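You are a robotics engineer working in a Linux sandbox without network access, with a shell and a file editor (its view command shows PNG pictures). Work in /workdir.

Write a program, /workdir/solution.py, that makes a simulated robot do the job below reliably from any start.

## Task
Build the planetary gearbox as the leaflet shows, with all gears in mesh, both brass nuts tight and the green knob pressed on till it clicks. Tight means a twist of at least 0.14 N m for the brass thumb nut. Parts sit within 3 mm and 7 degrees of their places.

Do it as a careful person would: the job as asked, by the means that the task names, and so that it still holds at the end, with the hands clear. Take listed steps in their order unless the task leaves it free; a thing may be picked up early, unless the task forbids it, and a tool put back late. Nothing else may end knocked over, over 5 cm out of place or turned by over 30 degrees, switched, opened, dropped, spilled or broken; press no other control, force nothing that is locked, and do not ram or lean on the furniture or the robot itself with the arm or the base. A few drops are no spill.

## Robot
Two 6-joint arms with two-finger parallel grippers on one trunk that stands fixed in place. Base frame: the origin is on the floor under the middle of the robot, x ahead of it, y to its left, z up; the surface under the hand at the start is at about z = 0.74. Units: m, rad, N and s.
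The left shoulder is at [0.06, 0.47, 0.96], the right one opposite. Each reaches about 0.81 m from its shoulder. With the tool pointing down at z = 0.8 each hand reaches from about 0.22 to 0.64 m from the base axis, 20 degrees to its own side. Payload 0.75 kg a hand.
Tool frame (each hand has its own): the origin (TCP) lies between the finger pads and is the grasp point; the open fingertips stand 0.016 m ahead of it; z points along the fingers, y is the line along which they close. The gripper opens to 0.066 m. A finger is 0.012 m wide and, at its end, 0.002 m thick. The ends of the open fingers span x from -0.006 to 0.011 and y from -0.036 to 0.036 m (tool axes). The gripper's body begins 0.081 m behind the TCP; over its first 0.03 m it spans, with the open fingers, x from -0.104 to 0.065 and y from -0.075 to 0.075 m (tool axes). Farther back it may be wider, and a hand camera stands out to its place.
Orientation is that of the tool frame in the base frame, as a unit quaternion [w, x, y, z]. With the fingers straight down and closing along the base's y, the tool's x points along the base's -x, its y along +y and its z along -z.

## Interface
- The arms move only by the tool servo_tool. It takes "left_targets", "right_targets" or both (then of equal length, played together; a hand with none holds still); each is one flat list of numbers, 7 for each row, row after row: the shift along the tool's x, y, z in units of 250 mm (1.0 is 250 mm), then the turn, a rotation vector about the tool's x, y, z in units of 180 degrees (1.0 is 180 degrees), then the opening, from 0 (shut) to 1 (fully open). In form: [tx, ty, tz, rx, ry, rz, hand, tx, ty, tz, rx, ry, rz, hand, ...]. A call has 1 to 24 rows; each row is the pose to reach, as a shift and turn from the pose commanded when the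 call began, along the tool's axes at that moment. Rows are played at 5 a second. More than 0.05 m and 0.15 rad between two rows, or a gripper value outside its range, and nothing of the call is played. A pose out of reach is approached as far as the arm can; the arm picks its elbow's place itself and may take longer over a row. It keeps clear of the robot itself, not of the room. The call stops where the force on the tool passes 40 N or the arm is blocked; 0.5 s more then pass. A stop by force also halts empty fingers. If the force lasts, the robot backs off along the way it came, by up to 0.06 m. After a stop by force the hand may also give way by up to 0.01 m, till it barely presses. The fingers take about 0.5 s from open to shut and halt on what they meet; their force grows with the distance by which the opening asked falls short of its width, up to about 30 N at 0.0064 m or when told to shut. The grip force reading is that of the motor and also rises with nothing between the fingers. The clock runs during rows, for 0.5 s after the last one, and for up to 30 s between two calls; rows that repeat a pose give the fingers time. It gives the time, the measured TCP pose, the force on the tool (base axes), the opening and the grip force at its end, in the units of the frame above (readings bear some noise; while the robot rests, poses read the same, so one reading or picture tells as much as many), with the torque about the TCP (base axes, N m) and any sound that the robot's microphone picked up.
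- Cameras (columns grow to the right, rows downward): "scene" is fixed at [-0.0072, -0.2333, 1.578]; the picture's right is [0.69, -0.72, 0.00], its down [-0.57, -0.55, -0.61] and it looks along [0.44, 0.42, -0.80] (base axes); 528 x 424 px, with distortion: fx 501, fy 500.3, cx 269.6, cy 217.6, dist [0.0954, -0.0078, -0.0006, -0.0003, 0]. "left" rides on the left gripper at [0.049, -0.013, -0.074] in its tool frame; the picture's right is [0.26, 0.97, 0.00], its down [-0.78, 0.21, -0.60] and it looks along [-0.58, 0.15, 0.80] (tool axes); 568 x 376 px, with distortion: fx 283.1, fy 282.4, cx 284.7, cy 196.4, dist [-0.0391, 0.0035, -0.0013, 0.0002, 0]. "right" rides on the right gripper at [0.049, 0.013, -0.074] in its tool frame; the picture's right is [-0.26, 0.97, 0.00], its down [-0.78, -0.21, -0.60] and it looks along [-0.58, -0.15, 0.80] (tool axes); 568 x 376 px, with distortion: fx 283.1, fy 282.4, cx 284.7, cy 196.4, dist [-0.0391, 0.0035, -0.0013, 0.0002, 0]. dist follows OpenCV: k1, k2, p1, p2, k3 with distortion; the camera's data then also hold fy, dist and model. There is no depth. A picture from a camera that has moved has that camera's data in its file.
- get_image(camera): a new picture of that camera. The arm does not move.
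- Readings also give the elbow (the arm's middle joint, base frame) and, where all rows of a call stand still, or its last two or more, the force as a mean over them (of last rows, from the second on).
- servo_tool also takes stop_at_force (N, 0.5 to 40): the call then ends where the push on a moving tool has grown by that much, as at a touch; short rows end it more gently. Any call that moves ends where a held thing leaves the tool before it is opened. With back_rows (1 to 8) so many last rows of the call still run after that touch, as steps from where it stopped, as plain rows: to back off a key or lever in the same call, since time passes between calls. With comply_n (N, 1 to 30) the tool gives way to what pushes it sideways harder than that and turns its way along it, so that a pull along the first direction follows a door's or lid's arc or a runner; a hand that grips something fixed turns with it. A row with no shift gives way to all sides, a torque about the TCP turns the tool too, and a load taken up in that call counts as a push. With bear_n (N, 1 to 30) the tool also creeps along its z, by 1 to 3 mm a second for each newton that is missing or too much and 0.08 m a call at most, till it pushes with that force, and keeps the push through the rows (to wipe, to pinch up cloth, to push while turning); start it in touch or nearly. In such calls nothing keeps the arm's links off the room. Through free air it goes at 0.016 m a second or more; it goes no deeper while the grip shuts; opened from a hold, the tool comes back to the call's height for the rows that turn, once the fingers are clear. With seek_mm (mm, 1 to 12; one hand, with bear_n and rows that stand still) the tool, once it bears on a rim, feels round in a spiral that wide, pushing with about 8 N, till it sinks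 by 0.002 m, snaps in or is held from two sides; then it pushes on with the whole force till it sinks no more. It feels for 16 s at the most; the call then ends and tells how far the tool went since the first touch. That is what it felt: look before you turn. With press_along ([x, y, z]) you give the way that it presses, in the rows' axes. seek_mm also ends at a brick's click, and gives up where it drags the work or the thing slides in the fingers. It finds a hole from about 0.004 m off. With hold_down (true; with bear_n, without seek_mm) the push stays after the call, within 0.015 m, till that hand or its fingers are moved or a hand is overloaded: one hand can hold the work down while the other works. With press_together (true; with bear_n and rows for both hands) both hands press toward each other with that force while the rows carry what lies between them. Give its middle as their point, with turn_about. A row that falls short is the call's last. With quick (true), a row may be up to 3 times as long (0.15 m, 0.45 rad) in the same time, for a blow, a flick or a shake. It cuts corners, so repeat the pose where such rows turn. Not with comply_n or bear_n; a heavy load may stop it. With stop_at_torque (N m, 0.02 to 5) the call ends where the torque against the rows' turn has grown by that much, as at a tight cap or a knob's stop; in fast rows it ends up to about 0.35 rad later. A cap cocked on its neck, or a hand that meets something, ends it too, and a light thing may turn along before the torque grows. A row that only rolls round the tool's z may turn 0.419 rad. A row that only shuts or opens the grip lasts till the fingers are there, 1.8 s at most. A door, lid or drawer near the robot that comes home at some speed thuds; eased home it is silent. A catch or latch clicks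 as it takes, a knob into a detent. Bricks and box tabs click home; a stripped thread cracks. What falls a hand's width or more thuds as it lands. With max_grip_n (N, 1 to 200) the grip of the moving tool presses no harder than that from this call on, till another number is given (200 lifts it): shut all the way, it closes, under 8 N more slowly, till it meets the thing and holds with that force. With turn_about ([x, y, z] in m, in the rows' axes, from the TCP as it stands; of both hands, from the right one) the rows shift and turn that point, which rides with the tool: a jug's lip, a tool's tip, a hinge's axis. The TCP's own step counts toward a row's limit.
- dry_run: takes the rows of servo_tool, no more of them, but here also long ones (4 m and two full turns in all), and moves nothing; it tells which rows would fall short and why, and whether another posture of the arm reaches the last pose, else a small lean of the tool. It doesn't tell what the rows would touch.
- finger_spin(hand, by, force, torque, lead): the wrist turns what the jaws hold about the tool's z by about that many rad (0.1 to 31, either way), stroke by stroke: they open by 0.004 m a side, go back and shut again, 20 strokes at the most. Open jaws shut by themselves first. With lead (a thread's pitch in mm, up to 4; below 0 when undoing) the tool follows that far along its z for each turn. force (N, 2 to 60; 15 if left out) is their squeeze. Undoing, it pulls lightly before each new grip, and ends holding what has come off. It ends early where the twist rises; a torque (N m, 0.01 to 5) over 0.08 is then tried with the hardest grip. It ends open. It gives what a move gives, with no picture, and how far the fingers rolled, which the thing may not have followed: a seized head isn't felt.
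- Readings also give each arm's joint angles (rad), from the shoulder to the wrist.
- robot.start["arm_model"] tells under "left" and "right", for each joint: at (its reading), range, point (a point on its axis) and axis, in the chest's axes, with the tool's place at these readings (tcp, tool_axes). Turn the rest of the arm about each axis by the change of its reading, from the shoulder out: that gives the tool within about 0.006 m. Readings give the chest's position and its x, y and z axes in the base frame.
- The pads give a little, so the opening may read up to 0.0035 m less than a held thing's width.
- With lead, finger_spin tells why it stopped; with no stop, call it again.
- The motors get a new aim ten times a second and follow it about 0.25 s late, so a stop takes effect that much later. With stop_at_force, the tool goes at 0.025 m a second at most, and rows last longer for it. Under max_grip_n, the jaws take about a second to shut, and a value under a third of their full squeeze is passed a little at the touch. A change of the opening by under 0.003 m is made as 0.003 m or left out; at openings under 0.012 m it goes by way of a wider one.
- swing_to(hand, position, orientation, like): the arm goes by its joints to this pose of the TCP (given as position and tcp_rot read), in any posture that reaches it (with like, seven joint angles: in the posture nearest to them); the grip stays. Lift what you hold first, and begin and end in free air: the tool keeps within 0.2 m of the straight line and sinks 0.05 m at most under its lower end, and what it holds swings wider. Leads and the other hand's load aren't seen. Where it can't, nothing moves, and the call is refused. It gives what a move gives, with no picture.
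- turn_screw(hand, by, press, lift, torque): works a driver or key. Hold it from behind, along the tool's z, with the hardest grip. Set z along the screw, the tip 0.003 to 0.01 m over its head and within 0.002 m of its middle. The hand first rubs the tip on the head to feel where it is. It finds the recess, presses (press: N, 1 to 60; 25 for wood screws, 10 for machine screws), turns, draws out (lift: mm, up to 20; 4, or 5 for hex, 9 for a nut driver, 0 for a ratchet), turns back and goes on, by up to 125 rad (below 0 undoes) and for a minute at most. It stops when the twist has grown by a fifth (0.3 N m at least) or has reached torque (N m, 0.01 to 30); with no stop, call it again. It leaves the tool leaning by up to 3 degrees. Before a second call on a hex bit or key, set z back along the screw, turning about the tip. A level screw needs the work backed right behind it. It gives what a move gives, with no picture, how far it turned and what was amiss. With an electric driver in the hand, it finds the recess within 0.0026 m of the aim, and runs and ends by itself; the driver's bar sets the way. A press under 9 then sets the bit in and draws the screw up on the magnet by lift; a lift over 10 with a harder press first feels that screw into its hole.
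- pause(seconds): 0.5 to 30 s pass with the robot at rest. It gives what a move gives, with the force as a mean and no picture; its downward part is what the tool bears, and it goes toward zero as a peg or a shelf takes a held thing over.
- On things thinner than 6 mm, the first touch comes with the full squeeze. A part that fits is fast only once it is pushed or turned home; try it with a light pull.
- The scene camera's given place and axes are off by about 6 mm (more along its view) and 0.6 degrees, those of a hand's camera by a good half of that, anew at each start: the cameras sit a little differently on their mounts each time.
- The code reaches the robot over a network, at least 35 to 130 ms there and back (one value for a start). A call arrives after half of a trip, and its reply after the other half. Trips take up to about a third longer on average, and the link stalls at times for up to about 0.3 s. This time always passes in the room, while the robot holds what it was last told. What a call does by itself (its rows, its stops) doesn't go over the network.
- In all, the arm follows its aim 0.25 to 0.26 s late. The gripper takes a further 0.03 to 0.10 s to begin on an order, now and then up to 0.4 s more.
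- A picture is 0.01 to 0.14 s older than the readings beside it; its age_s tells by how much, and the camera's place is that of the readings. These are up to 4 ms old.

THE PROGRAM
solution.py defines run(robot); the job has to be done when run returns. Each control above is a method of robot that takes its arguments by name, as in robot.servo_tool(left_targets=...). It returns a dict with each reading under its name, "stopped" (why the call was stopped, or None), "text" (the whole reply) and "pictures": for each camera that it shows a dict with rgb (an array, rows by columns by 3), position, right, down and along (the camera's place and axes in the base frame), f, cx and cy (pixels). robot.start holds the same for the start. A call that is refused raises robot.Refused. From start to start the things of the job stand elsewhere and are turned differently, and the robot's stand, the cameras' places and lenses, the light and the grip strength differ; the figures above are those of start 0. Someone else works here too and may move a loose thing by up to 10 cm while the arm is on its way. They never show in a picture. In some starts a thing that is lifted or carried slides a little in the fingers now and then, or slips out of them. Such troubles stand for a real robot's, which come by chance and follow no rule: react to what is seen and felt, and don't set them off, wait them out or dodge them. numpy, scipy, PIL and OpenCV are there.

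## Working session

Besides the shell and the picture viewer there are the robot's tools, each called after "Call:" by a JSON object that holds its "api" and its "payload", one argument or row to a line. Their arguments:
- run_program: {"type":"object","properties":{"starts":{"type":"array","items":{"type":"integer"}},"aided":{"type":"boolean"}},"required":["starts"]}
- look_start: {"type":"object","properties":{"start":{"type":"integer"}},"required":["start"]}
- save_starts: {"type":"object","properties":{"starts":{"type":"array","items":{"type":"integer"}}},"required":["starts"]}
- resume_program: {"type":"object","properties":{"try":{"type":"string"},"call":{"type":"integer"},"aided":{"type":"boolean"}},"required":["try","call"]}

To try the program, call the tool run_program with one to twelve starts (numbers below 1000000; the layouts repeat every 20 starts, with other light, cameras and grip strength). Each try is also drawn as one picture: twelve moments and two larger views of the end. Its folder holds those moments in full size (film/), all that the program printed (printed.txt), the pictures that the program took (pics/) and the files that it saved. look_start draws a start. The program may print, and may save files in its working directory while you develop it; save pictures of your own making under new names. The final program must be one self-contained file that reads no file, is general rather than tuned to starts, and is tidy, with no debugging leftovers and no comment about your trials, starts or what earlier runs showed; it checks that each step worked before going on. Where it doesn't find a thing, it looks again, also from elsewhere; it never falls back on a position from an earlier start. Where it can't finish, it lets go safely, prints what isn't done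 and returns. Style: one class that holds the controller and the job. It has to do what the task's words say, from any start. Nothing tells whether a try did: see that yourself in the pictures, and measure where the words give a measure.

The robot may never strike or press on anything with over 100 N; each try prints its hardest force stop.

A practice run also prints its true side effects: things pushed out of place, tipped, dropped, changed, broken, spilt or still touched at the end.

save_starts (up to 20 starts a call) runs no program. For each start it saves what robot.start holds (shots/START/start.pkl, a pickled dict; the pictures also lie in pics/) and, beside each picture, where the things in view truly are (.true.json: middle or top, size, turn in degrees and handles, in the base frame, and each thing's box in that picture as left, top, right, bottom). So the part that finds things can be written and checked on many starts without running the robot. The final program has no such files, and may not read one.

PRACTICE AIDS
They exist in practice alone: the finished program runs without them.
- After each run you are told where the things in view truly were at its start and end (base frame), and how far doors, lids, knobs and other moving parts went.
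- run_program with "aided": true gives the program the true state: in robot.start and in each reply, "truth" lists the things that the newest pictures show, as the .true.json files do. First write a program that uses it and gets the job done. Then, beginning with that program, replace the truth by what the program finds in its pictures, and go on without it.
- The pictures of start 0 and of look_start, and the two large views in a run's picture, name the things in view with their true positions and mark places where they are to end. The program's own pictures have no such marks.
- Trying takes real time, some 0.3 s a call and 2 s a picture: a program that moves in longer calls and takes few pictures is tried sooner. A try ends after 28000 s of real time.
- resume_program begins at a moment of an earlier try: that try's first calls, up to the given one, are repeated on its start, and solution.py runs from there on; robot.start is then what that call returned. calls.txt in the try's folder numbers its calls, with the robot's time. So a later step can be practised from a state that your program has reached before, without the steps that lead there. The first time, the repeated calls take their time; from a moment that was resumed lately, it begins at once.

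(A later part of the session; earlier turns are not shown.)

```bash
cd /workdir; ls; wc -l src/*.py dev/*.py
```

```text
dev
pics
runs
shots
solution.py
src
start0
summ.py
summ.txt
v
    80 src/a_math.py
   115 src/b_shape.py
    69 src/c_kit.py
   274 src/d_see.py
    96 src/e_hand.py
    78 src/e_kin.py
    37 src/e_land.py
   179 src/e_search.py
    76 src/e_take.py
   169 src/f_core.py
   131 src/g_move.py
   133 src/h_look.py
   103 src/i_find.py
    87 src/i_plan.py
   164 src/j_hold.py
    20 src/j_nuts.py
   106 src/k_job.py
    11 dev/an1.py
    19 dev/an2.py
    45 dev/ba.py
    32 dev/base0.py
    62 dev/base1.py
     9 dev/build.py
    18 dev/core.py
     9 dev/crops.py
    37 dev/data.py
     5 dev/e_all.py
    11 dev/e_fine.py
    15 dev/e_nut.py
    12 dev/e_nut2.py
    27 dev/e_one.py
    12 dev/e_rep.py
    10 dev/e_seek.py
     8 dev/e_survey.py
    15 dev/e_touch.py
    43 dev/e_two.py
    23 dev/exp1.py
    20 dev/fing.py
    44 dev/fing2.py
     7 dev/geo0.py
    66 dev/hooks.py
    15 dev/mkviews.py
    40 dev/parts.py
    23 dev/plot.py
    36 dev/replay.py
    17 dev/see.py
    12 dev/show.py
    12 dev/snap.py
     4 dev/sub.py
    27 dev/t1.py
     8 dev/t10.py
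    13 dev/t11.py
    17 dev/t12.py
     5 dev/t13.py
    13 dev/t14.py
    13 dev/t15.py
    20 dev/t16.py
    13 dev/t17.py
     9 dev/t18.py
    37 dev/t19.py
    26 dev/t2.py
     7 dev/t20.py
    11 dev/t21.py
    18 dev/t22.py
     9 dev/t3.py
    40 dev/t4.py
     9 dev/t5.py
    40 dev/t6.py
    38 dev/t7.py
    20 dev/t8.py
    24 dev/t9.py
  3053 total
```

```bash
cd /workdir; cat src/a_math.py src/b_shape.py src/c_kit.py
```

```text
"""Assembles the planetary gearbox kit with two arms, guided by the hand cameras.

Lengths are in mm. The work frame has its origin on the top of the kit board, under the
middle of the housing, with x away from the robot and z up. Poses are 4 x 4 matrices.
"""
from types import SimpleNamespace as Record

import cv2
import numpy as np
from scipy.linalg import block_diag
from scipy.ndimage import binary_erosion
from scipy.spatial import ConvexHull
from scipy.spatial.transform import Rotation

DEG = np.pi / 180
UP = np.array([0.0, 0.0, 1.0])


# ---------------------------------------------------------------- poses

def unit(v):
    return v / (np.linalg.norm(v, axis=-1, keepdims=True) + 1e-12)


def wrap(angle, period=2 * np.pi):
    return (angle + period / 2) % period - period / 2


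def beyond(v, size):
    """What is left of a vector when it is shortened by this much."""
    return unit(v) * max(0.0, np.linalg.norm(v) - size)


def pose(rotation=None, place=(0, 0, 0)):
    t = np.eye(4)
    if rotation is not None:
        t[:3, :3] = rotation
    t[:3, 3] = place
    return t


def shift(x=0.0, y=0.0, z=0.0):
    return pose(None, (x, y, z))


def turn(x=0.0, y=0.0, z=0.0):
    return pose(cv2.Rodrigues(np.array([x, y, z], float))[0])


def inv(t):
    return pose(t[:3, :3].T, -t[:3, :3].T @ t[:3, 3])


def carry(t, points):
    return np.asarray(points) @ t[:3, :3].T + t[:3, 3]


def step(v):
    """The pose of a shift v[:3] and a rotation vector v[3:]."""
    return shift(*v[:3]) @ turn(*v[3:])


def gap(a, b):
    """The step that leads from pose a to pose b, in the axes of a."""
    d = inv(a) @ b
    return np.r_[d[:3, 3], Rotation.from_matrix(d[:3, :3]).as_rotvec()]


def lifted(t, height):
    return shift(z=height) @ t


def tilt(t):
    return np.arccos(np.clip(t[2, 2], -1, 1))


def heading(t):
    return np.arctan2(t[1, 0] - t[0, 1], t[0, 0] + t[1, 1])


# ---------------------------------------------------------------- shapes

def disc(radius, x=0.0, y=0.0):
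    a = np.linspace(0, 2 * np.pi, max(32, int(4 * radius)), endpoint=False)
    return np.c_[x + radius * np.cos(a), y + radius * np.sin(a)]


def box(x0, x1, y0, y1):
    return np.array([[x0, y0], [x1, y0], [x1, y1], [x0, y1]], float)


def spun(outline, angle):
    return outline @ turn(z=angle)[:2, :2].T


def cogs(count, flank):
    """An outline with a lobe on the x axis; flank lists (radius, half width), inside first."""
    half = np.array([[np.sqrt(r * r - w * w), -w] for r, w in flank])
    lobe = np.r_[half, half[::-1] * [1, -1]]
    return np.vstack([spun(lobe, 2 * np.pi * k / count) for k in range(count)])


def filled(shape, points, margin=0.0):
    """Which points (in the shape's frame) lie in it; the margin thickens it along z."""
    cell = shape.cell_of(points[..., 0], points[..., 1])
    z = points[..., 2]
    return (z >= shape.low.take(cell) - margin) & (z <= shape.top.take(cell) + margin)


def make_shape(layers, cell=0.25, spacing=0.8):
    """A solid of prisms (outline, z0, z1, paint, bevel); the paint None cuts the prism away.

    It is kept as a map of its lower and of its upper face, with points along its edges.
    """
    corners = np.vstack([layer[0] for layer in layers])
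    solid = [layer for layer in layers if layer[3]]
    lo = np.r_[corners.min(0) - 1, min(layer[1] for layer in solid)]
    hi = np.r_[corners.max(0) + 1, max(layer[2] for layer in solid)]
    nx, ny = np.ceil((hi - lo)[:2] / cell).astype(int) + 1

    def cell_of(x, y):
        column = np.clip(((x - lo[0]) / cell + 0.5).astype(np.int32), 0, nx - 1)
        return np.clip(((y - lo[1]) / cell + 0.5).astype(np.int32), 0, ny - 1) * nx + column

    low, top = np.full((ny, nx), 1e3, np.float32), np.full((ny, nx), -1e3, np.float32)
    paints = np.zeros((ny, nx), np.uint8)
    for outline, z0, z1, paint, _ in layers:
        mask = np.zeros((ny, nx), np.uint8)
        cv2.fillPoly(mask, [np.round((outline - lo[:2]) / cell * 16).astype(np.int32)], 1, shift=4)
        mask = mask > 0
        if paint:
            paints[mask & (top <= z1 + 0.01)] = list(PAINTS).index(paint)
            low[mask], top[mask] = np.minimum(low[mask], z0), np.maximum(top[mask], z1)
        else:
            from_top, from_below = mask & (top <= z1 + 0.01), mask & (low >= z0 - 0.01)
            top[from_top] = np.minimum(top[from_top], z0)
            low[from_below] = np.maximum(low[from_below], z1)
    shape = Record(lo=lo, hi=hi, low=low, top=top, paints=paints, cell_of=cell_of, walls=[])

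    edges = []
    for index, (outline, z0, z1, paint, bevel) in enumerate(layers):
        sides = np.roll(outline, -1, 0) - outline
        outward = np.c_[unit(sides)[:, ::-1] * ([1, -1] if paint else [-1, 1]), np.zeros(len(sides))]
        shape.walls.append(Record(corners=outline, outward=outward, z0=z0 + bevel, z1=z1 - bevel,
                                  index=index))
        counts = np.maximum(1, np.round(np.linalg.norm(sides, axis=1) / spacing).astype(int))
        side = np.repeat(np.arange(len(sides)), counts)
        along = np.concatenate([(np.arange(n) + 0.5) / n for n in counts])
        flat, normal = outline[side] + sides[side] * along[:, None], outward[side]
        for level, z in enumerate((z0, z1)):
            points = np.c_[flat, np.full(len(flat), z)]
            probes = [points + normal * a + UP * b for a in (-0.45, 0.45) for b in (-0.1, 0.1)]
            full = np.array([filled(shape, probe) for probe in probes])
            inner, outer = (paints.take(cell_of(*probes[k].T[:2])) for k in (0, 2))
            keep = (full.sum(0) % 2 == 1) | (full[0] & full[2] & ~full[1] & (inner != outer))
            cap = np.where(full[0] ^ full[2], 1.0, -1.0)[:, None] * UP
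            cut = (full.sum(0) == 1)[:, None] * bevel
            edges.append(np.c_[points, np.cross(UP, normal), normal, cap, cut,
                               np.full(len(flat), 3 * index + level)][keep])
    shape.edges = np.vstack(edges)
    shape.middle = (lo + hi) / 2
    return shape


def surface_points(shape):
    """Points a millimetre apart all over a shape."""
    grid = np.stack(np.meshgrid(*(np.linspace(a, b, int(b - a) + 1) for a, b in zip(shape.lo, shape.hi))), -1)
    full = filled(shape, grid, 0.01)
    return grid[full & ~binary_erosion(full)]


def outline_points(shape, eye):
    """Points on the edges and wall silhouettes that an eye (in the shape's frame) may see.

    Each row holds the place, the edge's direction, the width of its bevel and its number.
    """
    e = shape.edges
    view = unit(eye - e[:, :3])
    wall, cap = (e[:, 6:9] * view).sum(1), (e[:, 9:12] * view).sum(1)
    on_wall = np.where((wall > 0) & (cap > 0), 0.5, np.abs(cap) > np.abs(wall))
    places = e[:, :3] - e[:, 12:13] * (e[:, 9:12] * on_wall[:, None] + e[:, 6:9] * (1 - on_wall[:, None]))
    rows = [np.c_[places, e[:, 3:6], e[:, 12:]]]
    for w in shape.walls:
        levels = np.arange(w.z0 + 0.5, w.z1 - 0.4, 0.8)
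        facing = ((eye[:2] - w.corners) * w.outward[:, :2]).sum(1) > 0
        at = np.flatnonzero(facing != np.roll(facing, 1))
        if len(levels) and len(at):
            k = np.repeat(at, len(levels))
            normal = unit(w.outward[k] + w.outward[k - 1])
            points = np.c_[w.corners[k], np.tile(levels, len(at))]
            keep = filled(shape, points - 0.4 * normal) & ~filled(shape, points + 0.5 * normal)
            rows.append(np.c_[points, np.tile([*UP, 0, 3 * w.index + 2], (len(k), 1))][keep])
    return np.vstack(rows)


# ---------------------------------------------------------------- the kit

TABLE = -12.0
PAINTS = {"table": (112, 113, 118), "finger": (32, 30, 29), "wood": (175, 160, 140),
          "label": (230, 220, 209), "black": (60, 58, 58), "grey": (135, 132, 131),
          "white": (208, 197, 186), "orange": (195, 103, 58), "teal": (52, 135, 130),
          "yellow": (178, 146, 40), "green": (72, 143, 70), "plate": (150, 144, 146),
          "brass": (170, 133, 58), "steel": (125, 120, 118)}
COLOURS = np.array(list(PAINTS.values()), float)
MIRRORS = np.array([name in ("brass", "steel") for name in PAINTS])
SIDES = (-1, 1)
THIRDS = (0, 120 * DEG, 240 * DEG)
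STUD, ORBIT = 62.0, 30.0


def ears(z0, z1, paint):
    return [(outline, z0, z1, paint, 0) for s in SIDES
            for outline in (disc(9.5, 0, s * STUD), box(-9, 9, *sorted((s * 50, s * STUD))))]


def board_layers():
    layers = [(box(-129.8, 129.8, -319.7, 319.7), TABLE, 0, "wood", 0),
              (box(-125, -111, -65, 65), -1, 0, "label", 0)]
    layers += [(box(*sorted((a * x0, a * 62.7)), *sorted((b * y0, b * 81.5))), 0, 5, "orange", 0)
               for a in SIDES for b in SIDES for x0, y0 in ((56, 59.1), (40.1, 75))]
    for x, y, radius, height in ((-100, 105, 9, 8), (-100, 145, 9, 8), (-100, 185, 9, 8),
                                 (-70, 255, 15, 9), (-35, -285, 12, 9)):
        layers += [(disc(radius, x, y), 0, height, "grey", 0), (disc(5.55, x, y), 0, height, None, 0)]
    return layers


def housing_layers():
    layers = [(box(-55.8, 55.8, -74.7, 74.7), 0, 6, "plate", 0)] + ears(6, 24, "black")
    for outer, inner, height in ((54, 47.25, 24), (38.9, 34.65, 14), (17.9, 13.4, 11)):
        layers += [(disc(outer), 6, height, "black", 0), (disc(inner), 6, height, None, 0),
                   (disc(inner), 0, 6, "plate", 0)]
    return layers + [(disc(2.8, 0, s * STUD), 24, 54, "steel", 1) for s in SIDES]


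def part_layers():
    gear = cogs(12, [(12.1, 2.1), (15, 1.2), (17.2, 0.6)])
    gaps = spun(cogs(36, [(43.3, 3.1), (45, 2.8), (48, 0.8)]), 5 * DEG)
    arms = [(spun(outline, a), 7, 17, "teal", 0)
            for a in THIRDS for outline in (box(0, 26, -8, 8), disc(9, ORBIT))]
    spokes = [(spun(box(-6, 6, -48, 48), a), 3, 9, "white", 0) for a in (0, 90 * DEG)]
    return {
        "bearing": [(disc(13), 0, 8, "steel", 0.4), (disc(12.2), 0, 8, "plate", 0),
                    (disc(11.1), 0, 8, "black", 0), (disc(7.15), 0, 8, "plate", 0),
                    (disc(5.4), 0, 8, None, 0)],
        "carrier": [(disc(5), 0, 7, "teal", 0.7), (disc(12), 7, 17, "teal", 0)] + arms
        + [(spun(disc(5.2, ORBIT), a), 9, 17, None, 0.7) for a in THIRDS]
        + [(disc(4.85), 9.5, 17, None, 0.7)],
        "axle": [(disc(5), 0, 24, "steel", 1)],
        "planet": [(gear, 0, 14, "orange", 0.4), (disc(5.2), 0, 14, None, 0.6)],
        "ring": [(disc(54.1), 0, 14, "grey", 0)] + ears(0, 14, "grey") + [(gaps, 0, 14, None, 0.3)]
        + [(disc(3.1, 0, s * STUD), 0, 14, None, 0.7) for s in SIDES],
        "sun": [(disc(4.5), 0, 7, "yellow", 0.7), (gear, 7, 21, "yellow", 0.4),
                (disc(6), 21, 35.5, "yellow", 0.3), (disc(4), 35.5, 46, "yellow", 0.7)],
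        "cover": [(disc(54), 0, 9, "white", 0), (disc(47), 0, 9, None, 0)] + ears(0, 9, "white") + spokes
        + [(disc(13.1), 2, 13, "white", 0.3), (disc(6.25), 2, 13, None, 0.7)]
        + [(disc(3.1, 0, s * STUD), 0, 9, None, 0.7) for s in SIDES],
        "nut": [(disc(6.9), 0, 4, "brass", 0.3), (disc(10.25), 4, 13, "brass", 0.7),
                (disc(3.1), 0, 13, None, 0.5)],
        "knob": [(disc(15.6), 0, 14, "green", 1.1), (disc(4), 0, 11, None, 0.5)],
        # A lying axle mirrors the table, and shows only as the image of the lamps in it.
        "streak": [(box(0, 1, -4, 4), 0, 24, "black", 0), (disc(1.4, 2.4), 1, 23, "label", 0)],
    }
```

```bash
cd /workdir; cat src/f_core.py src/g_move.py
```

```text
# ---------------------------------------------------------------- the controller and the job

KIT = ("bearing", "carrier", "axle", "axle", "axle", "planet", "planet", "planet",
       "ring", "sun", "cover", "nut", "nut", "knob")
ARM_DOUBT = np.r_[10, 10, 6, 0.015, 0.008, 0.008, 0.04, 0.04, 0.04, [0.6] * 3, [0.006] * 3, np.zeros(6)]
PLAY_DOUBT = np.array([0.45, 0.45, 0.45, 0.002, 0.002, 0.002])


class GearboxBuilder:
    """Finds the parts of the kit and puts them together, checking each step by sight.

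    One Kalman filter holds the errors of both arms (the shoulder's place, the joints' zeros,
    the hand's seat, the play of the moment) and of each part's pose, in the hand or on the table.
    """

    def __init__(self, robot):
        self.robot = robot
        self.board = Record(kind="board", shape=make_shape(board_layers(), 0.5, 1.5), pose=np.eye(4))
        self.ground = bare_ground(self.board.shape)
        self.shapes = {kind: make_shape(layers) for kind, layers in
                       dict(part_layers(), housing=housing_layers()).items()}
        for shape in self.shapes.values():
            shape.cloud = surface_points(shape)
            shape.sparse = thinned(shape.cloud, 3)
        self.shapes["streak"].cloud = self.shapes["axle"].cloud
        self.grips = {kind: make_grips(kind, self.shapes[kind]) for kind in SITES}
        self.arms = [Record(name=name, side=side, origin=np.array([60, side * 470, 960]), slot=21 * k,
                            shoulder=np.eye(4), zeros=np.zeros(6), seat=np.eye(4), play=np.zeros(6),
                            q=None, aim=None, bias=np.zeros((2, 6)), order=WIDE, drag=4.3, held=None, parked=False)
                     for k, (name, side) in enumerate((("left", 1), ("right", -1)))]
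        self.housing, *self.parts = (
            Record(kind=kind, shape=self.shapes[kind], slot=42 + 6 * k, pose=None, arm=None, grip=None,
                   parent=None, last=None, score=0.0) for k, kind in enumerate(("housing",) + KIT))
        self.spread = np.diag(np.r_[ARM_DOUBT, ARM_DOUBT, np.zeros(6 * len(KIT) + 6)] ** 2)
        self.put(self.housing, np.eye(4), (1, 1, 0.05, 0.001, 0.001, 0.015))
        self.note(robot.start)

    # ------------------------------------------------------------ what is known

    def note(self, reply):
        """Takes in the readings of a reply."""
        for arm in self.arms:
            w, x, y, z = reply[arm.name + "_tcp_rot"]
            place = 1000 * np.array(reply[arm.name + "_position"]) - arm.origin
            tool = pose(Rotation.from_quat([x, y, z, w]).as_matrix(), place)
            moved = np.full(6, 1e3) if arm.q is None else gap(forward(arm.q), tool)
            kept = 0.93 * np.exp(-np.linalg.norm(moved[:3]) / 120 - np.linalg.norm(moved[3:]) / 0.5)
            play = slice(arm.slot + 15, arm.slot + 21)
            self.spread[play] *= kept
            self.spread[:, play] *= kept
            self.spread[play, play] += np.diag(PLAY_DOUBT ** 2) * (1 - kept * kept)
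            arm.q, arm.play = backward(tool), kept * arm.play
            arm.opening = 1000 * reply[arm.name + "_width"]
            arm.twist = reply[arm.name + "_wrist_torque"][2]
            arm.force = (reply.get(arm.name + "_mean force") or reply[arm.name + "_contact_force"])[2]
            if arm.held:
                arm.held.pose = self.hand(arm) @ arm.held.grip
        return reply

    def hand(self, arm, q=None):
        """The true pose of a hand at its present joint readings, or at these."""
        return arm.shoulder @ forward((arm.q if q is None else q) + arm.zeros) @ TIP @ arm.seat @ step(arm.play)

    def joints(self, arm, hand):
        """The joint readings that put a hand at these poses."""
        return backward(inv(arm.shoulder) @ hand @ inv(TIP @ arm.seat @ step(arm.play))) - arm.zeros

    def hand_slopes(self, arm):
        slopes = np.zeros((6, len(self.spread)))
        slopes[:, arm.slot:arm.slot + 21] = np.c_[np.r_[self.hand(arm)[:3, :3].T, np.zeros((3, 3))],
                                                  jacobian(arm.q + arm.zeros), np.eye(6), np.eye(6)]
        return slopes

    def own_slopes(self, part):
        return np.eye(6, len(self.spread), part.slot)

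    def part_slopes(self, part):
        slopes = self.own_slopes(part)
        return slopes + adjoint(part.grip) @ self.hand_slopes(part.arm) if part.arm else slopes

    def doubt(self, slopes):
        return np.sqrt(np.abs(np.diag(slopes @ self.spread @ slopes.T)))

    def absorb(self, slopes, pull, info):
        """Updates the filter with a pull on the quantities that the slopes stand for."""
        gain = self.spread @ slopes.T
        change = gain @ pull
        self.spread -= gain @ np.linalg.solve(np.eye(len(pull)) + info @ slopes @ gain, info) @ gain.T
        self.spread = (self.spread + self.spread.T) / 2
        for arm in self.arms:
            own = change[arm.slot:arm.slot + 21]
            arm.shoulder = shift(*own[:3]) @ arm.shoulder
            arm.zeros, arm.seat, arm.play = arm.zeros + own[3:9], arm.seat @ step(own[9:15]), arm.play + own[15:]
        for part in self.known():
            own = step(change[part.slot:part.slot + 6])
            if part.arm:
                part.grip = part.grip @ own
            part.pose = self.hand(part.arm) @ part.grip if part.arm else part.pose @ own

    def learn(self, slopes, off, sigma):
        """Updates the filter with a direct measurement."""
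        info = np.diag(np.broadcast_to(sigma, len(off)).astype(float) ** -2)
        self.absorb(slopes, np.linalg.solve(np.eye(len(off)) + info @ slopes @ self.spread @ slopes.T,
                                            info @ off), info)

    def loosen(self, part, sigma, frame=None):
        """Adds doubt about the pose of a part and all that it bears, along its axes or a frame's."""
        into = np.zeros((len(self.spread), 6))
        for other in self.parts + [self.housing]:
            bearer = other
            while bearer and bearer is not part:
                bearer = bearer.parent
            if bearer:
                into[other.slot:other.slot + 6] = adjoint(inv(part.pose if frame is None else frame) @ other.pose)
        self.spread += into * np.square(sigma) @ into.T

    def put(self, part, where, sigma):
        """Gives a part a new pose and forgets its old one."""
        own = slice(part.slot, part.slot + 6)
        self.spread[own], self.spread[:, own], part.pose = 0, 0, where
        part.shape = shape_at(self.shapes, part.kind, where)
        self.loosen(part, sigma)

    def attach(self, arm, part, width):
        """Lets a part ride with the hand that has just shut on it."""
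        part.grip, part.width = inv(self.hand(arm)) @ part.pose, width
        self.rebase(part, -adjoint(part.grip) @ self.hand_slopes(arm))
        part.arm, arm.held = arm, part

    def detach(self, arm):
        part = arm.held
        self.rebase(part, adjoint(part.grip) @ self.hand_slopes(arm))
        part.arm = arm.held = None
        return part

    def forget(self, part):
        part.last, part.pose, part.parent = carry(part.pose, part.shape.middle), None, None

    def reframe(self, part, likeness):
        """Moves a part's frame to one in which it looks the same."""
        self.rebase(part, (adjoint(likeness) - np.eye(6)) @ self.own_slopes(part))
        part.pose = part.pose @ likeness
        if part.arm:
            part.grip = part.grip @ likeness

    def rebase(self, part, slopes):
        change = np.eye(len(self.spread))
        change[part.slot:part.slot + 6] += slopes
        self.spread = change @ self.spread @ change.T

    def pin(self, part, where, sigma, parent=None):
        """Takes a part to be at a pose, within sigma along its axes; a parent carries that pose."""
        slopes = self.part_slopes(part)
        if parent:
            slopes = slopes - adjoint(inv(parent.pose) @ part.pose) @ self.part_slopes(parent)
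        self.learn(slopes, gap(part.pose, where), sigma)

    def known(self):
        return [part for part in [self.housing] + self.parts if part.pose is not None]

    def terrain(self, without=None):
        """The heights of all that lies on the table."""
        height = self.ground.copy()
        for part in self.known():
            if not part.arm and part is not without:
                points = carry(part.pose, part.shape.cloud)
                np.maximum.at(height.reshape(-1), ground_cell(points), points[:, 2])
        return height

    # ------------------------------------------------------------ moving

    def send(self, arm, aims, orders, **options):
        """Plays joint aims and openings as rows of the servo tool; tells why it stopped, if it did."""
        rows, last = [], forward(arm.aim)
        for aim, order in zip(aims, orders):
            rows += [(tool, order) for tool in straight(last, forward(aim), 47, 0.128)]
            last = rows[-1][0]
        while rows:
            chunk, rows, origin = rows[:24], rows[24:], forward(arm.aim)
            flat = np.ravel([np.r_[gap(origin, tool) / np.repeat([250, np.pi], 3), order / WIDE]
                             for tool, order in chunk])
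            reply = self.note(self.robot.servo_tool(**{arm.name + "_targets": flat.tolist()}, **options))
            arm.aim, arm.order, arm.parked = backward(chunk[-1][0]), chunk[-1][1], False
            #~ if reply["stopped"] or "reach" in reply["text"]: say("STOP", arm.name, reply["stopped"], [l[:150] for l in reply["text"].split("\n") if "reach" in l])
            if reply["stopped"]:
                arm.aim = arm.q.copy()
            if arm.held and arm.opening < 0.5 * arm.held.width:
                part = self.detach(arm)
                self.forget(part)
                raise RuntimeError(f"the {part.kind} slipped out of the fingers")
            if reply["stopped"]:
                return reply["stopped"]
        return None

    def finish(self, arm, aims, q, opening=None, **options):
        """Plays joint aims, then rocks the last one within the shoulder's slack at the angles q.

        The robot takes over the wrist's aim only after a step of some size; the rocking is that step.
        """
        rock = np.sign((slack(q) + arm.bias)[:, 1].mean() - (aims[-1] - q)[1]) * np.array([0, 0.015, 0, 0, 0, 0])
        aims = [*aims, aims[-1] + rock] + [aims[-1]] * 3
        return self.send(arm, aims, [arm.order if opening is None else opening] * len(aims), **options)

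    def drive(self, arm, path, opening=None, free=True, **options):
        """Follows a path of joint readings, leading each joint by the slack that its friction takes.

        A move through free air teaches the slack.
        """
        aims, q, lead = [], arm.q, arm.aim - arm.q
        for target in path:
            low, high = slack(target) + arm.bias
            before = lead
            lead = np.clip(np.clip(lead, low, high) + (target - q) * (high - low) / 0.0016, low, high)
            if np.abs(lead - before).max() > 0.02 and np.abs(target - q).max() > 0.006:
                aims.append(q + lead)
            aims.append(target + lead)
            q = target
        stopped = self.finish(arm, aims, q, opening, **options)
        #~ TRACE.append(("drive", arm.name, free, q, arm.q.copy(), arm.aim.copy(), np.array([lead <= low, lead >= high]), arm.bias.copy()))
        if free and not stopped:
            short = np.clip(q - arm.q, -0.02, 0.02)
            common = 0.5 * np.where(np.abs(short) > 0.008, short, 0)
            arm.bias += 0.35 * short * [lead <= low, lead >= high] + common
            narrow = np.maximum(0.001 - np.diff(slack(q) + arm.bias, axis=0), 0)
            arm.bias += narrow * [[-0.5], [0.5]]
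        return stopped

    def glide(self, arm, target, stride=12.0, opening=None, **options):
        """Moves the hand straight to a pose."""
        return self.drive(arm, self.joints(arm, straight(self.hand(arm), target, stride)), opening, **options)

    def hover(self, arm, target, stride=6.0):
        """Comes down to a pose, and rests the aims of the waist and the elbow amid their slack."""
        above = backed(target, 8)
        self.drive(arm, self.joints(arm, np.r_[straight(self.hand(arm), above), [above], straight(above, target, stride)]))
        arm.drag += 0.5 * np.clip(arm.force - arm.drag, -2, 2)
        arm.fine = np.where(FINE_JOINTS, arm.aim, arm.q + (slack(arm.q) + arm.bias).mean(0))

    def pressure(self, arm):
        """How hard the hand presses down: the force beyond the joints' drag on a free way down."""
        return arm.force - arm.drag

    def nudge(self, arm, move, spin=0.0, point=np.zeros(3)):
        """After hover, moves a point of the hand a little, by the wrist and the sinking shoulder alone."""
        hand = self.hand(arm)
        slopes = adjoint(pose(hand[:3, :3].T, point)) @ jacobian(arm.q + arm.zeros)
        slopes = slopes[[0, 1, 5, 2]][:, FINE_JOINTS]
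        aside, free = np.r_[move[:2], spin], self.pressure(arm) < 2
        sink = max(0.0, np.linalg.solve(slopes, np.r_[aside, move[2]])[0] if free else move[2] / slopes[3, 0])
        change = np.r_[0, sink, 0, np.linalg.solve(slopes[:3, 1:], aside - slopes[:3, 0] * sink * free)]
        start, arm.fine, count = arm.fine, arm.fine + change, int(abs(move[2]) / 2.6) + 1
        return self.finish(arm, [start + change * (k + 1) / count for k in range(count)], arm.q + change)

    def travel(self, arm, target, opening=None, margin=14.0):
        """Takes the hand to a pose, rising over all that is in the way."""
        for other in self.arms:
            if other is not arm and not other.parked:
                self.park(other)
        start, end = arm.q, self.joints(arm, target)
        fine = np.linspace(start, end, 200)
        hands = self.hand(arm, fine)
        way = np.r_[0, np.cumsum(np.maximum(
            np.linalg.norm(np.diff(hands[:, :3, 3], axis=0), axis=1) / 42,
            np.linalg.norm(np.diff(hands[:, :3, :3], axis=0), axis=(1, 2)) / 0.165))]
        points = [skin[::3] if k == 0 else skin for o in {arm.opening, opening or arm.opening}
                  for k, skin in enumerate(hand_skin(o))]
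        if arm.held:
            points.append(carry(arm.held.grip, arm.held.shape.sparse))
        need = margin - clearance(hands, np.vstack(points), fenced(self.terrain(), 10))
        rise = max(0.0, need.max())
        across = lifted(hands[np.searchsorted(way, np.linspace(0, way[-1], int(way[-1]) + 2)).clip(0, 199)], rise)
        up = self.joints(arm, straight(hands[0], across[0], 20)) if rise > 2 else []
        down = self.joints(arm, straight(across[-1], target, 20)) if rise > 2 else []
        across = self.joints(arm, across)
        if len(up) and need[0] > 0 and opening is not None and abs(opening - arm.order) > 1:
            stopped = self.drive(arm, up)
            return stopped or self.drive(arm, [*across, across[-1], *down], opening)
        return self.drive(arm, [*up, *across, across[-1], *down], opening)

    def parking(self, arm):
        return shift(230, 10 * arm.side, 70) @ DOWN

    def park(self, arm):
        """Takes an arm out of the way, to its own side."""
        for other in self.arms:
            other.parked, other.was_parked = True, other.parked
        self.travel(arm, arm.shoulder @ self.parking(arm) @ TIP, None if arm.held else WIDE)
        for other in self.arms:
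            other.parked = other is arm or other.was_parked

    def swing(self, arm, tool):
        """Goes by the joints to a pose from the shoulder, which also makes the aim known."""
        x, y, z, w = Rotation.from_matrix(tool[:3, :3]).as_quat()
        self.note(self.robot.swing_to(hand=arm.name, position=((tool[:3, 3] + arm.origin) / 1000).tolist(),
                                      orientation=[w, x, y, z]))
        arm.aim = backward(tool)

    def set_opening(self, arm, opening, rows=3, **options):
        return self.send(arm, [arm.aim] * rows, [opening] * rows, **options)
```

```bash
cd /workdir; cat src/h_look.py src/i_find.py src/i_plan.py
```

```text
    # ------------------------------------------------------------ looking

    def picture(self, arm):
        view = make_view(self.robot.get_image(camera=arm.name)["pictures"][arm.name])
        view.arm, view.opening, view.gain = arm, arm.opening, arm.gain
        view.pose = self.hand(arm) @ arm.mount
        view.fingers = finger_planes(arm.mount, arm.opening)
        #~ VIEWS.append(view)
        return view

    def scene(self):
        return [self.board] + self.known()

    def in_sight(self, view, body, farthest=420):
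        points = carry(inv(view.pose) @ body.pose, body.shape.sparse)
        return ((points[:, 2] > 20) & (points[:, 2] < farthest) & inside(view, project(view, points))).mean() > 0.1

    def match(self, view):
        """Fits the camera and the known parts to a picture; notes how well each part agrees."""
        arm = view.arm
        bodies = [part for part in self.known() if self.in_sight(view, part)]
        scene, scores = self.scene(), {}
        for _ in range(2):
            slopes = np.vstack([adjoint(arm.mount) @ self.hand_slopes(arm)] + [self.part_slopes(b) for b in bodies])
            spread = slopes @ self.spread @ slopes.T
            free, view.pose = [view] + bodies, self.hand(arm) @ arm.mount
            before = [thing.pose for thing in free]
            blur = max([np.sqrt(np.trace(spread[:3, :3])) / 150 + np.sqrt(np.trace(spread[3:6, 3:6]))]
                       + [np.sqrt(np.trace(spread[k:k + 3, k:k + 3])) / np.linalg.norm(b.pose[:3, 3] - view.pose[:3, 3])
                          for k, b in zip(range(6, 999, 6), bodies)]) * view.focal[0]
            reaches = (12, 6, 3) if blur > 4 else (6, 3)
            noise = block_diag(np.zeros((6, 6)), *(sighting_doubt(view, body) for body in bodies))
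            pull, info, sets = fit([view], [self.board] + bodies, scene, free, spread + noise, reaches)
            scores.update({id(e.body): (agreement(e), len(e.uv)) for e in sets})
            for thing, where in zip(free, before):
                thing.pose = where
            good = [b for b in bodies if scores.get(id(b), (1, 0))[0] > 0.17]
            if len(good) == len(bodies):
                break
            bodies = good
        self.absorb(slopes, pull, np.linalg.solve(np.eye(len(pull)) + info @ noise, info))
        view.pose, view.sets, view.scores = self.hand(arm) @ arm.mount, sets, scores
        return view

    def look(self, arm):
        return self.match(self.picture(arm))

    def balance(self, view):
        """Takes the camera's colour cast from the bare board."""
        uv = np.stack(np.meshgrid(*(np.arange(10, n, 16) for n in view.size)), -1).reshape(-1, 2)
        _, _, paint, light = cast(view, rays(view, uv), self.scene())
        bare = (paint == list(PAINTS).index("wood")) & (light > 0.9)
        if bare.sum() > 30:
            view.gain = np.median(view.image[uv[bare, 1], uv[bare, 0]], 0) / PAINTS["wood"]

    def find_board(self):
        """Finds the board roughly in the fixed camera's picture, which sets the work frame."""
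        view = make_view(self.robot.get_image(camera="scene")["pictures"]["scene"])
        in_base, middle = view.pose, shift(500, 50, 752)
        view.pose, scene = inv(middle) @ in_base, self.scene()
        sets = [expected_edges(view, body, scene, 200) for body in scene]
        offsets = np.stack(np.meshgrid(np.arange(-180, 181, 3), np.arange(-210, 211, 3), [0]), -1).reshape(-1, 3)
        view.pose = shift(*-offsets[sweep(sets, offsets, 1.2).argmax()]) @ view.pose
        self.balance(view)
        spread = np.diag([8, 8, 8, 0.015, 0.015, 0.015]) ** 2
        sets = fit([view], scene, scene, [view], spread, (5, 3))[2]
        found = in_base @ inv(view.pose)
        middle = shift(*found[:2, 3], 752) @ turn(z=heading(found))
        for arm in self.arms:
            arm.shoulder = inv(middle) @ shift(*arm.origin)
        #~ say("board", middle[:3, 3], heading(found), found[2, 3], [round(agreement(e), 2) for e in sets]); view.sets = sets; VIEWS.append(view)
        return view

    def viewpoint(self, arm, point, distance, shun=()):
        """The handiest pose from which a hand's camera sees a point, and its cost.

        It keeps away from the directions to shun.
        """
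        turns = (about(2, np.arange(0, 360, 10) * DEG)[:, None] @ DOWN
                 @ about(1, np.arange(-40, 41, 8) * DEG)).reshape(-1, 4, 4)
        spot = np.array([49 - 0.45 * distance, 0, 0.89 * distance - 90])
        hands = shift(*point) @ turns @ shift(*-spot)
        q = self.joints(arm, hands)
        sight = unit(point - (hands @ arm.mount)[:, :3, 3])
        cost = strain(q) + 3 * (1 + sight[:, 2]) + 0.12 * np.abs(q - arm.q).max(1)
        for direction in shun:
            cost += 1.5 * np.exp(-((sight - direction) ** 2).sum(1) / 0.12)
        k = np.flatnonzero(np.isfinite(cost))
        cost[k] += np.clip(12 - clearance(hands[k], np.vstack(hand_skin(WIDE)), fenced(self.terrain(), 10)), 0, 99)
        return hands[cost.argmin()], cost.min()

    def calibrate(self, arm):
        """Finds the camera's place in the hand from the fingers, and the arm's from the board."""
        given = make_view(self.robot.start["pictures"][arm.name]).pose
        start = self.robot.start
        w, x, y, z = start[arm.name + "_tcp_rot"]
        tool = pose(Rotation.from_quat([x, y, z, w]).as_matrix(), 1000 * np.array(start[arm.name + "_position"]))
        arm.mount, arm.gain = inv(tool @ TIP) @ given, np.ones(3)
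        self.travel(arm, self.viewpoint(arm, (0, 40 * arm.side, 0), 270)[0], 22)
        views = []
        for opening in (22, 36, 50, WIDE):
            self.set_opening(arm, opening)
            views.append(self.picture(arm))
        arm.mount = fit_mount(views, arm.mount)
        view = views[-1]
        view.fingers = finger_planes(arm.mount, view.opening)
        guess, scene, trials = self.hand(arm) @ arm.mount, self.scene(), []
        view.pose = guess
        self.balance(view)
        for roll in (-5, -2, 2, 5):
            view.pose = guess @ turn(z=roll * DEG)
            slide = best_slide([expected_edges(view, body, scene, 200) for body in scene], 60, 3)
            view.pose = view.pose @ turn(slide[1] / view.focal[1], -slide[0] / view.focal[0])
            for reaches, most in (((12, 6), 6), ((4,), 4)):
                sets = fit([view], scene, scene, [view], np.diag([most] * 3 + [most / 150] * 3) ** 2, reaches, 200)[2]
            trials.append((sum(agreement(e) * len(e.uv) for e in sets), view.pose))
        view.pose = max(trials, key=lambda trial: trial[0])[1]
        self.balance(view)
        arm.gain = view.gain
        for _ in range(2):
            self.learn(adjoint(arm.mount) @ self.hand_slopes(arm), gap(self.hand(arm) @ arm.mount, view.pose),
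                       np.repeat([3, 0.015], 3))
        #~ say("calib", arm.name, [round(t[0]) for t in trials], gap(guess, view.pose) * [1, 1, 1, 57, 57, 57], arm.mount[:3, 3], arm.gain)
        return self.match(view)

    def survey(self, arm, distance=235):
        """Pictures of an arm's own half of the table, from above."""
        views = []
        for x, y in ((-130, 30), (-130, 180), (-130, 330), (10, 340), (10, 190), (-50, 260), (-50, 110)):
            self.travel(arm, self.viewpoint(arm, (x, y * arm.side, 0), distance)[0], WIDE)
            views.append(self.look(arm))
        return views


    # ------------------------------------------------------------ finding

    def rest(self, part):
        """If a part lies about level on the board or the table, takes it to lie just so."""
        shape, where = self.shapes[part.kind], part.pose
        lying = part.kind == "axle" and abs(where[2, 2]) < 0.4
        axis = unit(where[:3, 2] * [1, 1, 0]) if lying else np.sign(where[2, 2]) * UP
        middle = carry(where, shape.middle)
        level = shift(*middle) @ turn(*np.cross(where[:3, 2], axis)) @ shift(*-middle) @ where
        afloat = hold_on(shape, level, narrowed(np.minimum(self.ground, 0), 2))
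        if where[:3, 2] @ axis > np.cos(9 * DEG) and abs(afloat) < 3:
            self.pin(part, lifted(level, -afloat), (0.2, 99, 99, 9, 0.01, 9) if lying else (99, 99, 0.1, 0.002, 0.002, 9))

    def settle_on(self, part, score, where):
        self.put(part, where, (1.5, 1.5, 1.5, 0.08, 0.08, 0.08))
        self.rest(part)
        part.score = score

    def views_of(self, points, distance):
        """Pictures of these points, each from another side."""
        views, shun = [], []
        arm = min(self.arms, key=lambda arm: self.viewpoint(arm, points[0], distance)[1] + 0.3 * arm.parked)
        for point in points:
            where, cost = self.viewpoint(arm, point, distance, shun)
            if cost < 20:
                self.travel(arm, where, WIDE)
                views.append(self.look(arm))
                shun.append(unit(point - views[-1].pose[:3, 3]))
        return views

    def candidates(self, part, views, count, near=None):
        """Fits of a part at the likeliest places that these pictures show, the best first."""
        for view in views:
            if view.bare is None:
                read_floor(view, self.board)
        others = [other for other in self.known() if other is not part]
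        found = clues(part.kind, views, others, self.ground)
        if near is not None:
            found = [clue for clue in found if 6 < np.hypot(*(clue[1:3] - near[:2])) < 45]
            found = [(1, *near[:2], cue) for cue in range(len(CUES[part.kind][1]))] + found
        fits = [best_pose(part.kind, self.shapes, clue, views, [self.board] + others, self.terrain(without=part))
                for clue in found[:count]]
        return sorted(fits, key=lambda found: -found[0])

    def inspect(self, part):
        """Takes a close look at where a part is thought to be, and fits it anew; tells if it is there."""
        spot = carry(part.pose, part.shape.middle)
        self.loosen(part, (1, 1, 1, 0.05, 0.05, 0.05))
        views = self.views_of([spot] * 2, 135 + part.shape.hi[1])
        others = [other for other in self.scene() if other is not part]
        guesses = [part.pose]
        if part is self.next_part() and np.hypot(*(self.home(part)[:2, 3] - spot[:2])) < 15:
            guesses.append(self.home(part))
        fits = [trial(part.kind, self.shapes, where, views, others, (1, 1, 1, 0.03, 0.03, 0.03), (4, 2.5))
                for where in guesses]
        fits += self.candidates(part, views, 2 + (part.kind == "axle"), spot)
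        score, where = max(fits, key=lambda found: found[0])
        #~ old = part.pose; part.pose = where; say("  inspect", part.kind, np.array([f[0] for f in fits]), err(self, part)); part.pose = old
        if score < PLAUSIBLE:
            self.forget(part)
            return False
        self.settle_on(part, score, where)
        return True

    def wider_views(self, part):
        """Ever wider sets of pictures in which to look for a part."""
        if part.last is not None:
            around = [np.r_[np.minimum(part.last[:2] + offset, (90, 999)), 0] for offset in spun(box(-45, 45, -45, 45), 0.8)]
            yield self.views_of(around, 250)
        yield self.overview
        for distance in (235, 190):
            self.overview = [view for arm in self.arms for view in self.survey(arm, distance)]
            yield self.overview

    def locate(self, part):
        """Makes sure of where a part lies, and searches for it if it is not where it was."""
        if part.pose is not None and self.inspect(part):
            return
        last = part.last
        for views in self.wider_views(part):
            for score, where in self.candidates(part, views, 8 if part.kind == "axle" else 4)[:3]:
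                if score > 0.5 * PLAUSIBLE:
                    self.settle_on(part, score, where)
                    if self.inspect(part):
                        return
        part.last = last
        raise RuntimeError(f"the {part.kind} is nowhere to be seen")

    def take_stock(self):
        """Calibrates both arms, surveys the table and finds all the parts."""
        for arm in self.arms:
            self.swing(arm, self.parking(arm))
            arm.parked = True
        self.find_board()
        self.overview = [view for arm in self.arms[::-1] for view in [self.calibrate(arm)] + self.survey(arm)]
        for kind in CUES:
            parts = [part for part in self.parts if part.kind == kind]
            fits = self.candidates(parts[0], self.overview, len(parts) + (6 if kind == "axle" else 1))
            for part, (score, where) in zip(parts, fits):
                if score > 0.5 * PLAUSIBLE:
                    self.settle_on(part, score, where)
                    #~ say("found", kind, score, err(self, part))

    # ------------------------------------------------------------ planning

    def obstacles(self, part):
        height = self.terrain(without=part)
        return [fenced(height, radius) for radius in (1, 4, 9)]

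    def hand_costs(self, arm, hands, opening, maps):
        """What speaks against these hand poses: strained joints, tight room, a low camera."""
        costs = np.full(len(hands), np.inf)
        k = np.flatnonzero(hands[:, 2, 2] < -STEEPEST)
        costs[k] = (strain(self.joints(arm, hands[k])) + 0.5 * strain(self.joints(arm, lifted(hands[k], 25)))
                    + 1.2 * (1 + hands[k, 2, 2]) + 3 * hands[k, 2, 1] ** 2
                    + 0.8 * (1 + hands[k, 2, :3] @ arm.mount[:3, 2]))
        tips, rest = hand_skin(opening)
        for points, height, least, enough in ((tips, maps[0], 0, 2.5), (rest, maps[1], 3, 14),
                                              (tips, maps[1], -np.inf, 0), (rest, maps[2], -np.inf, 3)):
            k = np.flatnonzero(np.isfinite(costs))
            room = clearance(hands[k], points, height)
            lack = np.clip((enough - room) / (enough - least if least > -np.inf else 4), 0, 1)
            costs[k] += np.where(room < least, np.inf, lack ** 2)
        return costs

    def grip_costs(self, arm, poses, same, grips, play, maps):
        """For each pose of a part and each grip, the least cost and the number of its likeness."""
        costs = np.full((len(poses), len(same), len(grips.hands)), np.inf)
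        frames = poses[:, None] @ same
        rise = frames[:, :, 2, :3] @ grips.hands[:, :3, 1:3].transpose(2, 1, 0)[:, None]
        level = np.abs(rise[0]) < np.abs(rise[0]).min(1, keepdims=True) + (0.6 if len(poses) == 1 else 0.05)
        for width in np.unique(grips.widths):
            i, j, k = np.nonzero((rise[1] < -STEEPEST) & level & (grips.widths == width))
            costs[i, j, k] = self.hand_costs(arm, frames[i, j] @ grips.hands[k], min(WIDE, width + play), maps)
        return costs.min(1) + grips.costs, costs.argmin(1)

    def free_places(self, part):
        """Poses in which a part could be set down on clear spots of the board."""
        shape = self.shapes[part.kind]
        taken = np.abs(self.terrain(without=part)) > 0.5
        room = cv2.distanceTransform((~taken).astype(np.uint8), cv2.DIST_L2, 5)
        room[:, GROUND_X > 90] = 0
        need = np.hypot(*shape.cloud[:, :2].T).max() + (14 if part.kind in ("axle", "sun") else 7)
        spots = []
        while room.max() > need and len(spots) < 24:
            row, column = np.unravel_index(room.argmax(), room.shape)
            spots.append(shift(GROUND_X[column], GROUND_Y[row]))
            cv2.circle(room, (int(column), int(row)), 42, 0, -1)
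        return (np.reshape(spots, (-1, 1, 4, 4)) @ resting_turns(part.kind, shape)).reshape(-1, 4, 4)

    def plan(self, part, goals):
        """The first leg of the cheapest way to take a part to one of the goals, maybe by new grips.

        It tells the arm, the hand's pose in the part, the width, and where to take the part.
        """
        shape, maps, grips = self.shapes[part.kind], self.obstacles(part), self.grips[part.kind]
        same, here = likenesses(part.kind, shape), likenesses(part.kind, shape, part.pose)
        if part.arm:
            mine = Record(hands=inv(part.grip)[None], widths=np.array([part.width]), costs=np.zeros(1))
            starts = [(part.arm, mine, np.zeros(1), np.eye(4)[None])]
        else:
            picks = [self.grip_costs(arm, part.pose[None], here, grips, PICK_PLAY, maps) for arm in self.arms]
            starts = [(arm, grips, costs[0], here[which[0]]) for arm, (costs, which) in zip(self.arms, picks)]

        def best_leg(poses, onward, final):
            legs = []
            for arm, held, costs, frames in starts:
                usable = np.flatnonzero(np.isfinite(costs))
                if len(usable) and len(poses):
                    some = Record(**{name: value[usable] for name, value in vars(held).items()})
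                    ends, which = self.grip_costs(arm, poses, same, some, PLACE_PLAY, maps)
                    total = costs[usable] + ends + onward[:, None]
                    i, k = np.unravel_index(total.argmin(), total.shape)
                    legs.append(Record(cost=total[i, k], arm=arm, hand=frames[usable[k]] @ some.hands[k], final=final,
                                       width=some.widths[k], goal=i, place=poses[i], likeness=same[which[i, k]]))
            return min(legs, key=lambda leg: leg.cost, default=Record(cost=np.inf))

        goals = lifted(goals, DROPS[part.kind])
        leg = best_leg(goals, np.zeros(len(goals)), True)
        if leg.cost > REGRIP + 2:
            places = self.free_places(part)
            ends = np.array([self.grip_costs(arm, goals, same, grips, PLACE_PLAY, maps)[0].min(0) for arm in self.arms])
            stops = np.array([self.grip_costs(arm, places, same, grips, PICK_PLAY, maps)[0] for arm in self.arms])
            for _ in range(3 * bool(len(places))):
                onward = (stops + ends[:, None]).min((0, 2)) + REGRIP
                ends = np.minimum(ends, (stops + onward[:, None]).min(1))
            if len(places):
                leg = min(leg, best_leg(lifted(places, 1), onward, False), key=lambda leg: leg.cost)
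        return leg if np.isfinite(leg.cost) else None
```

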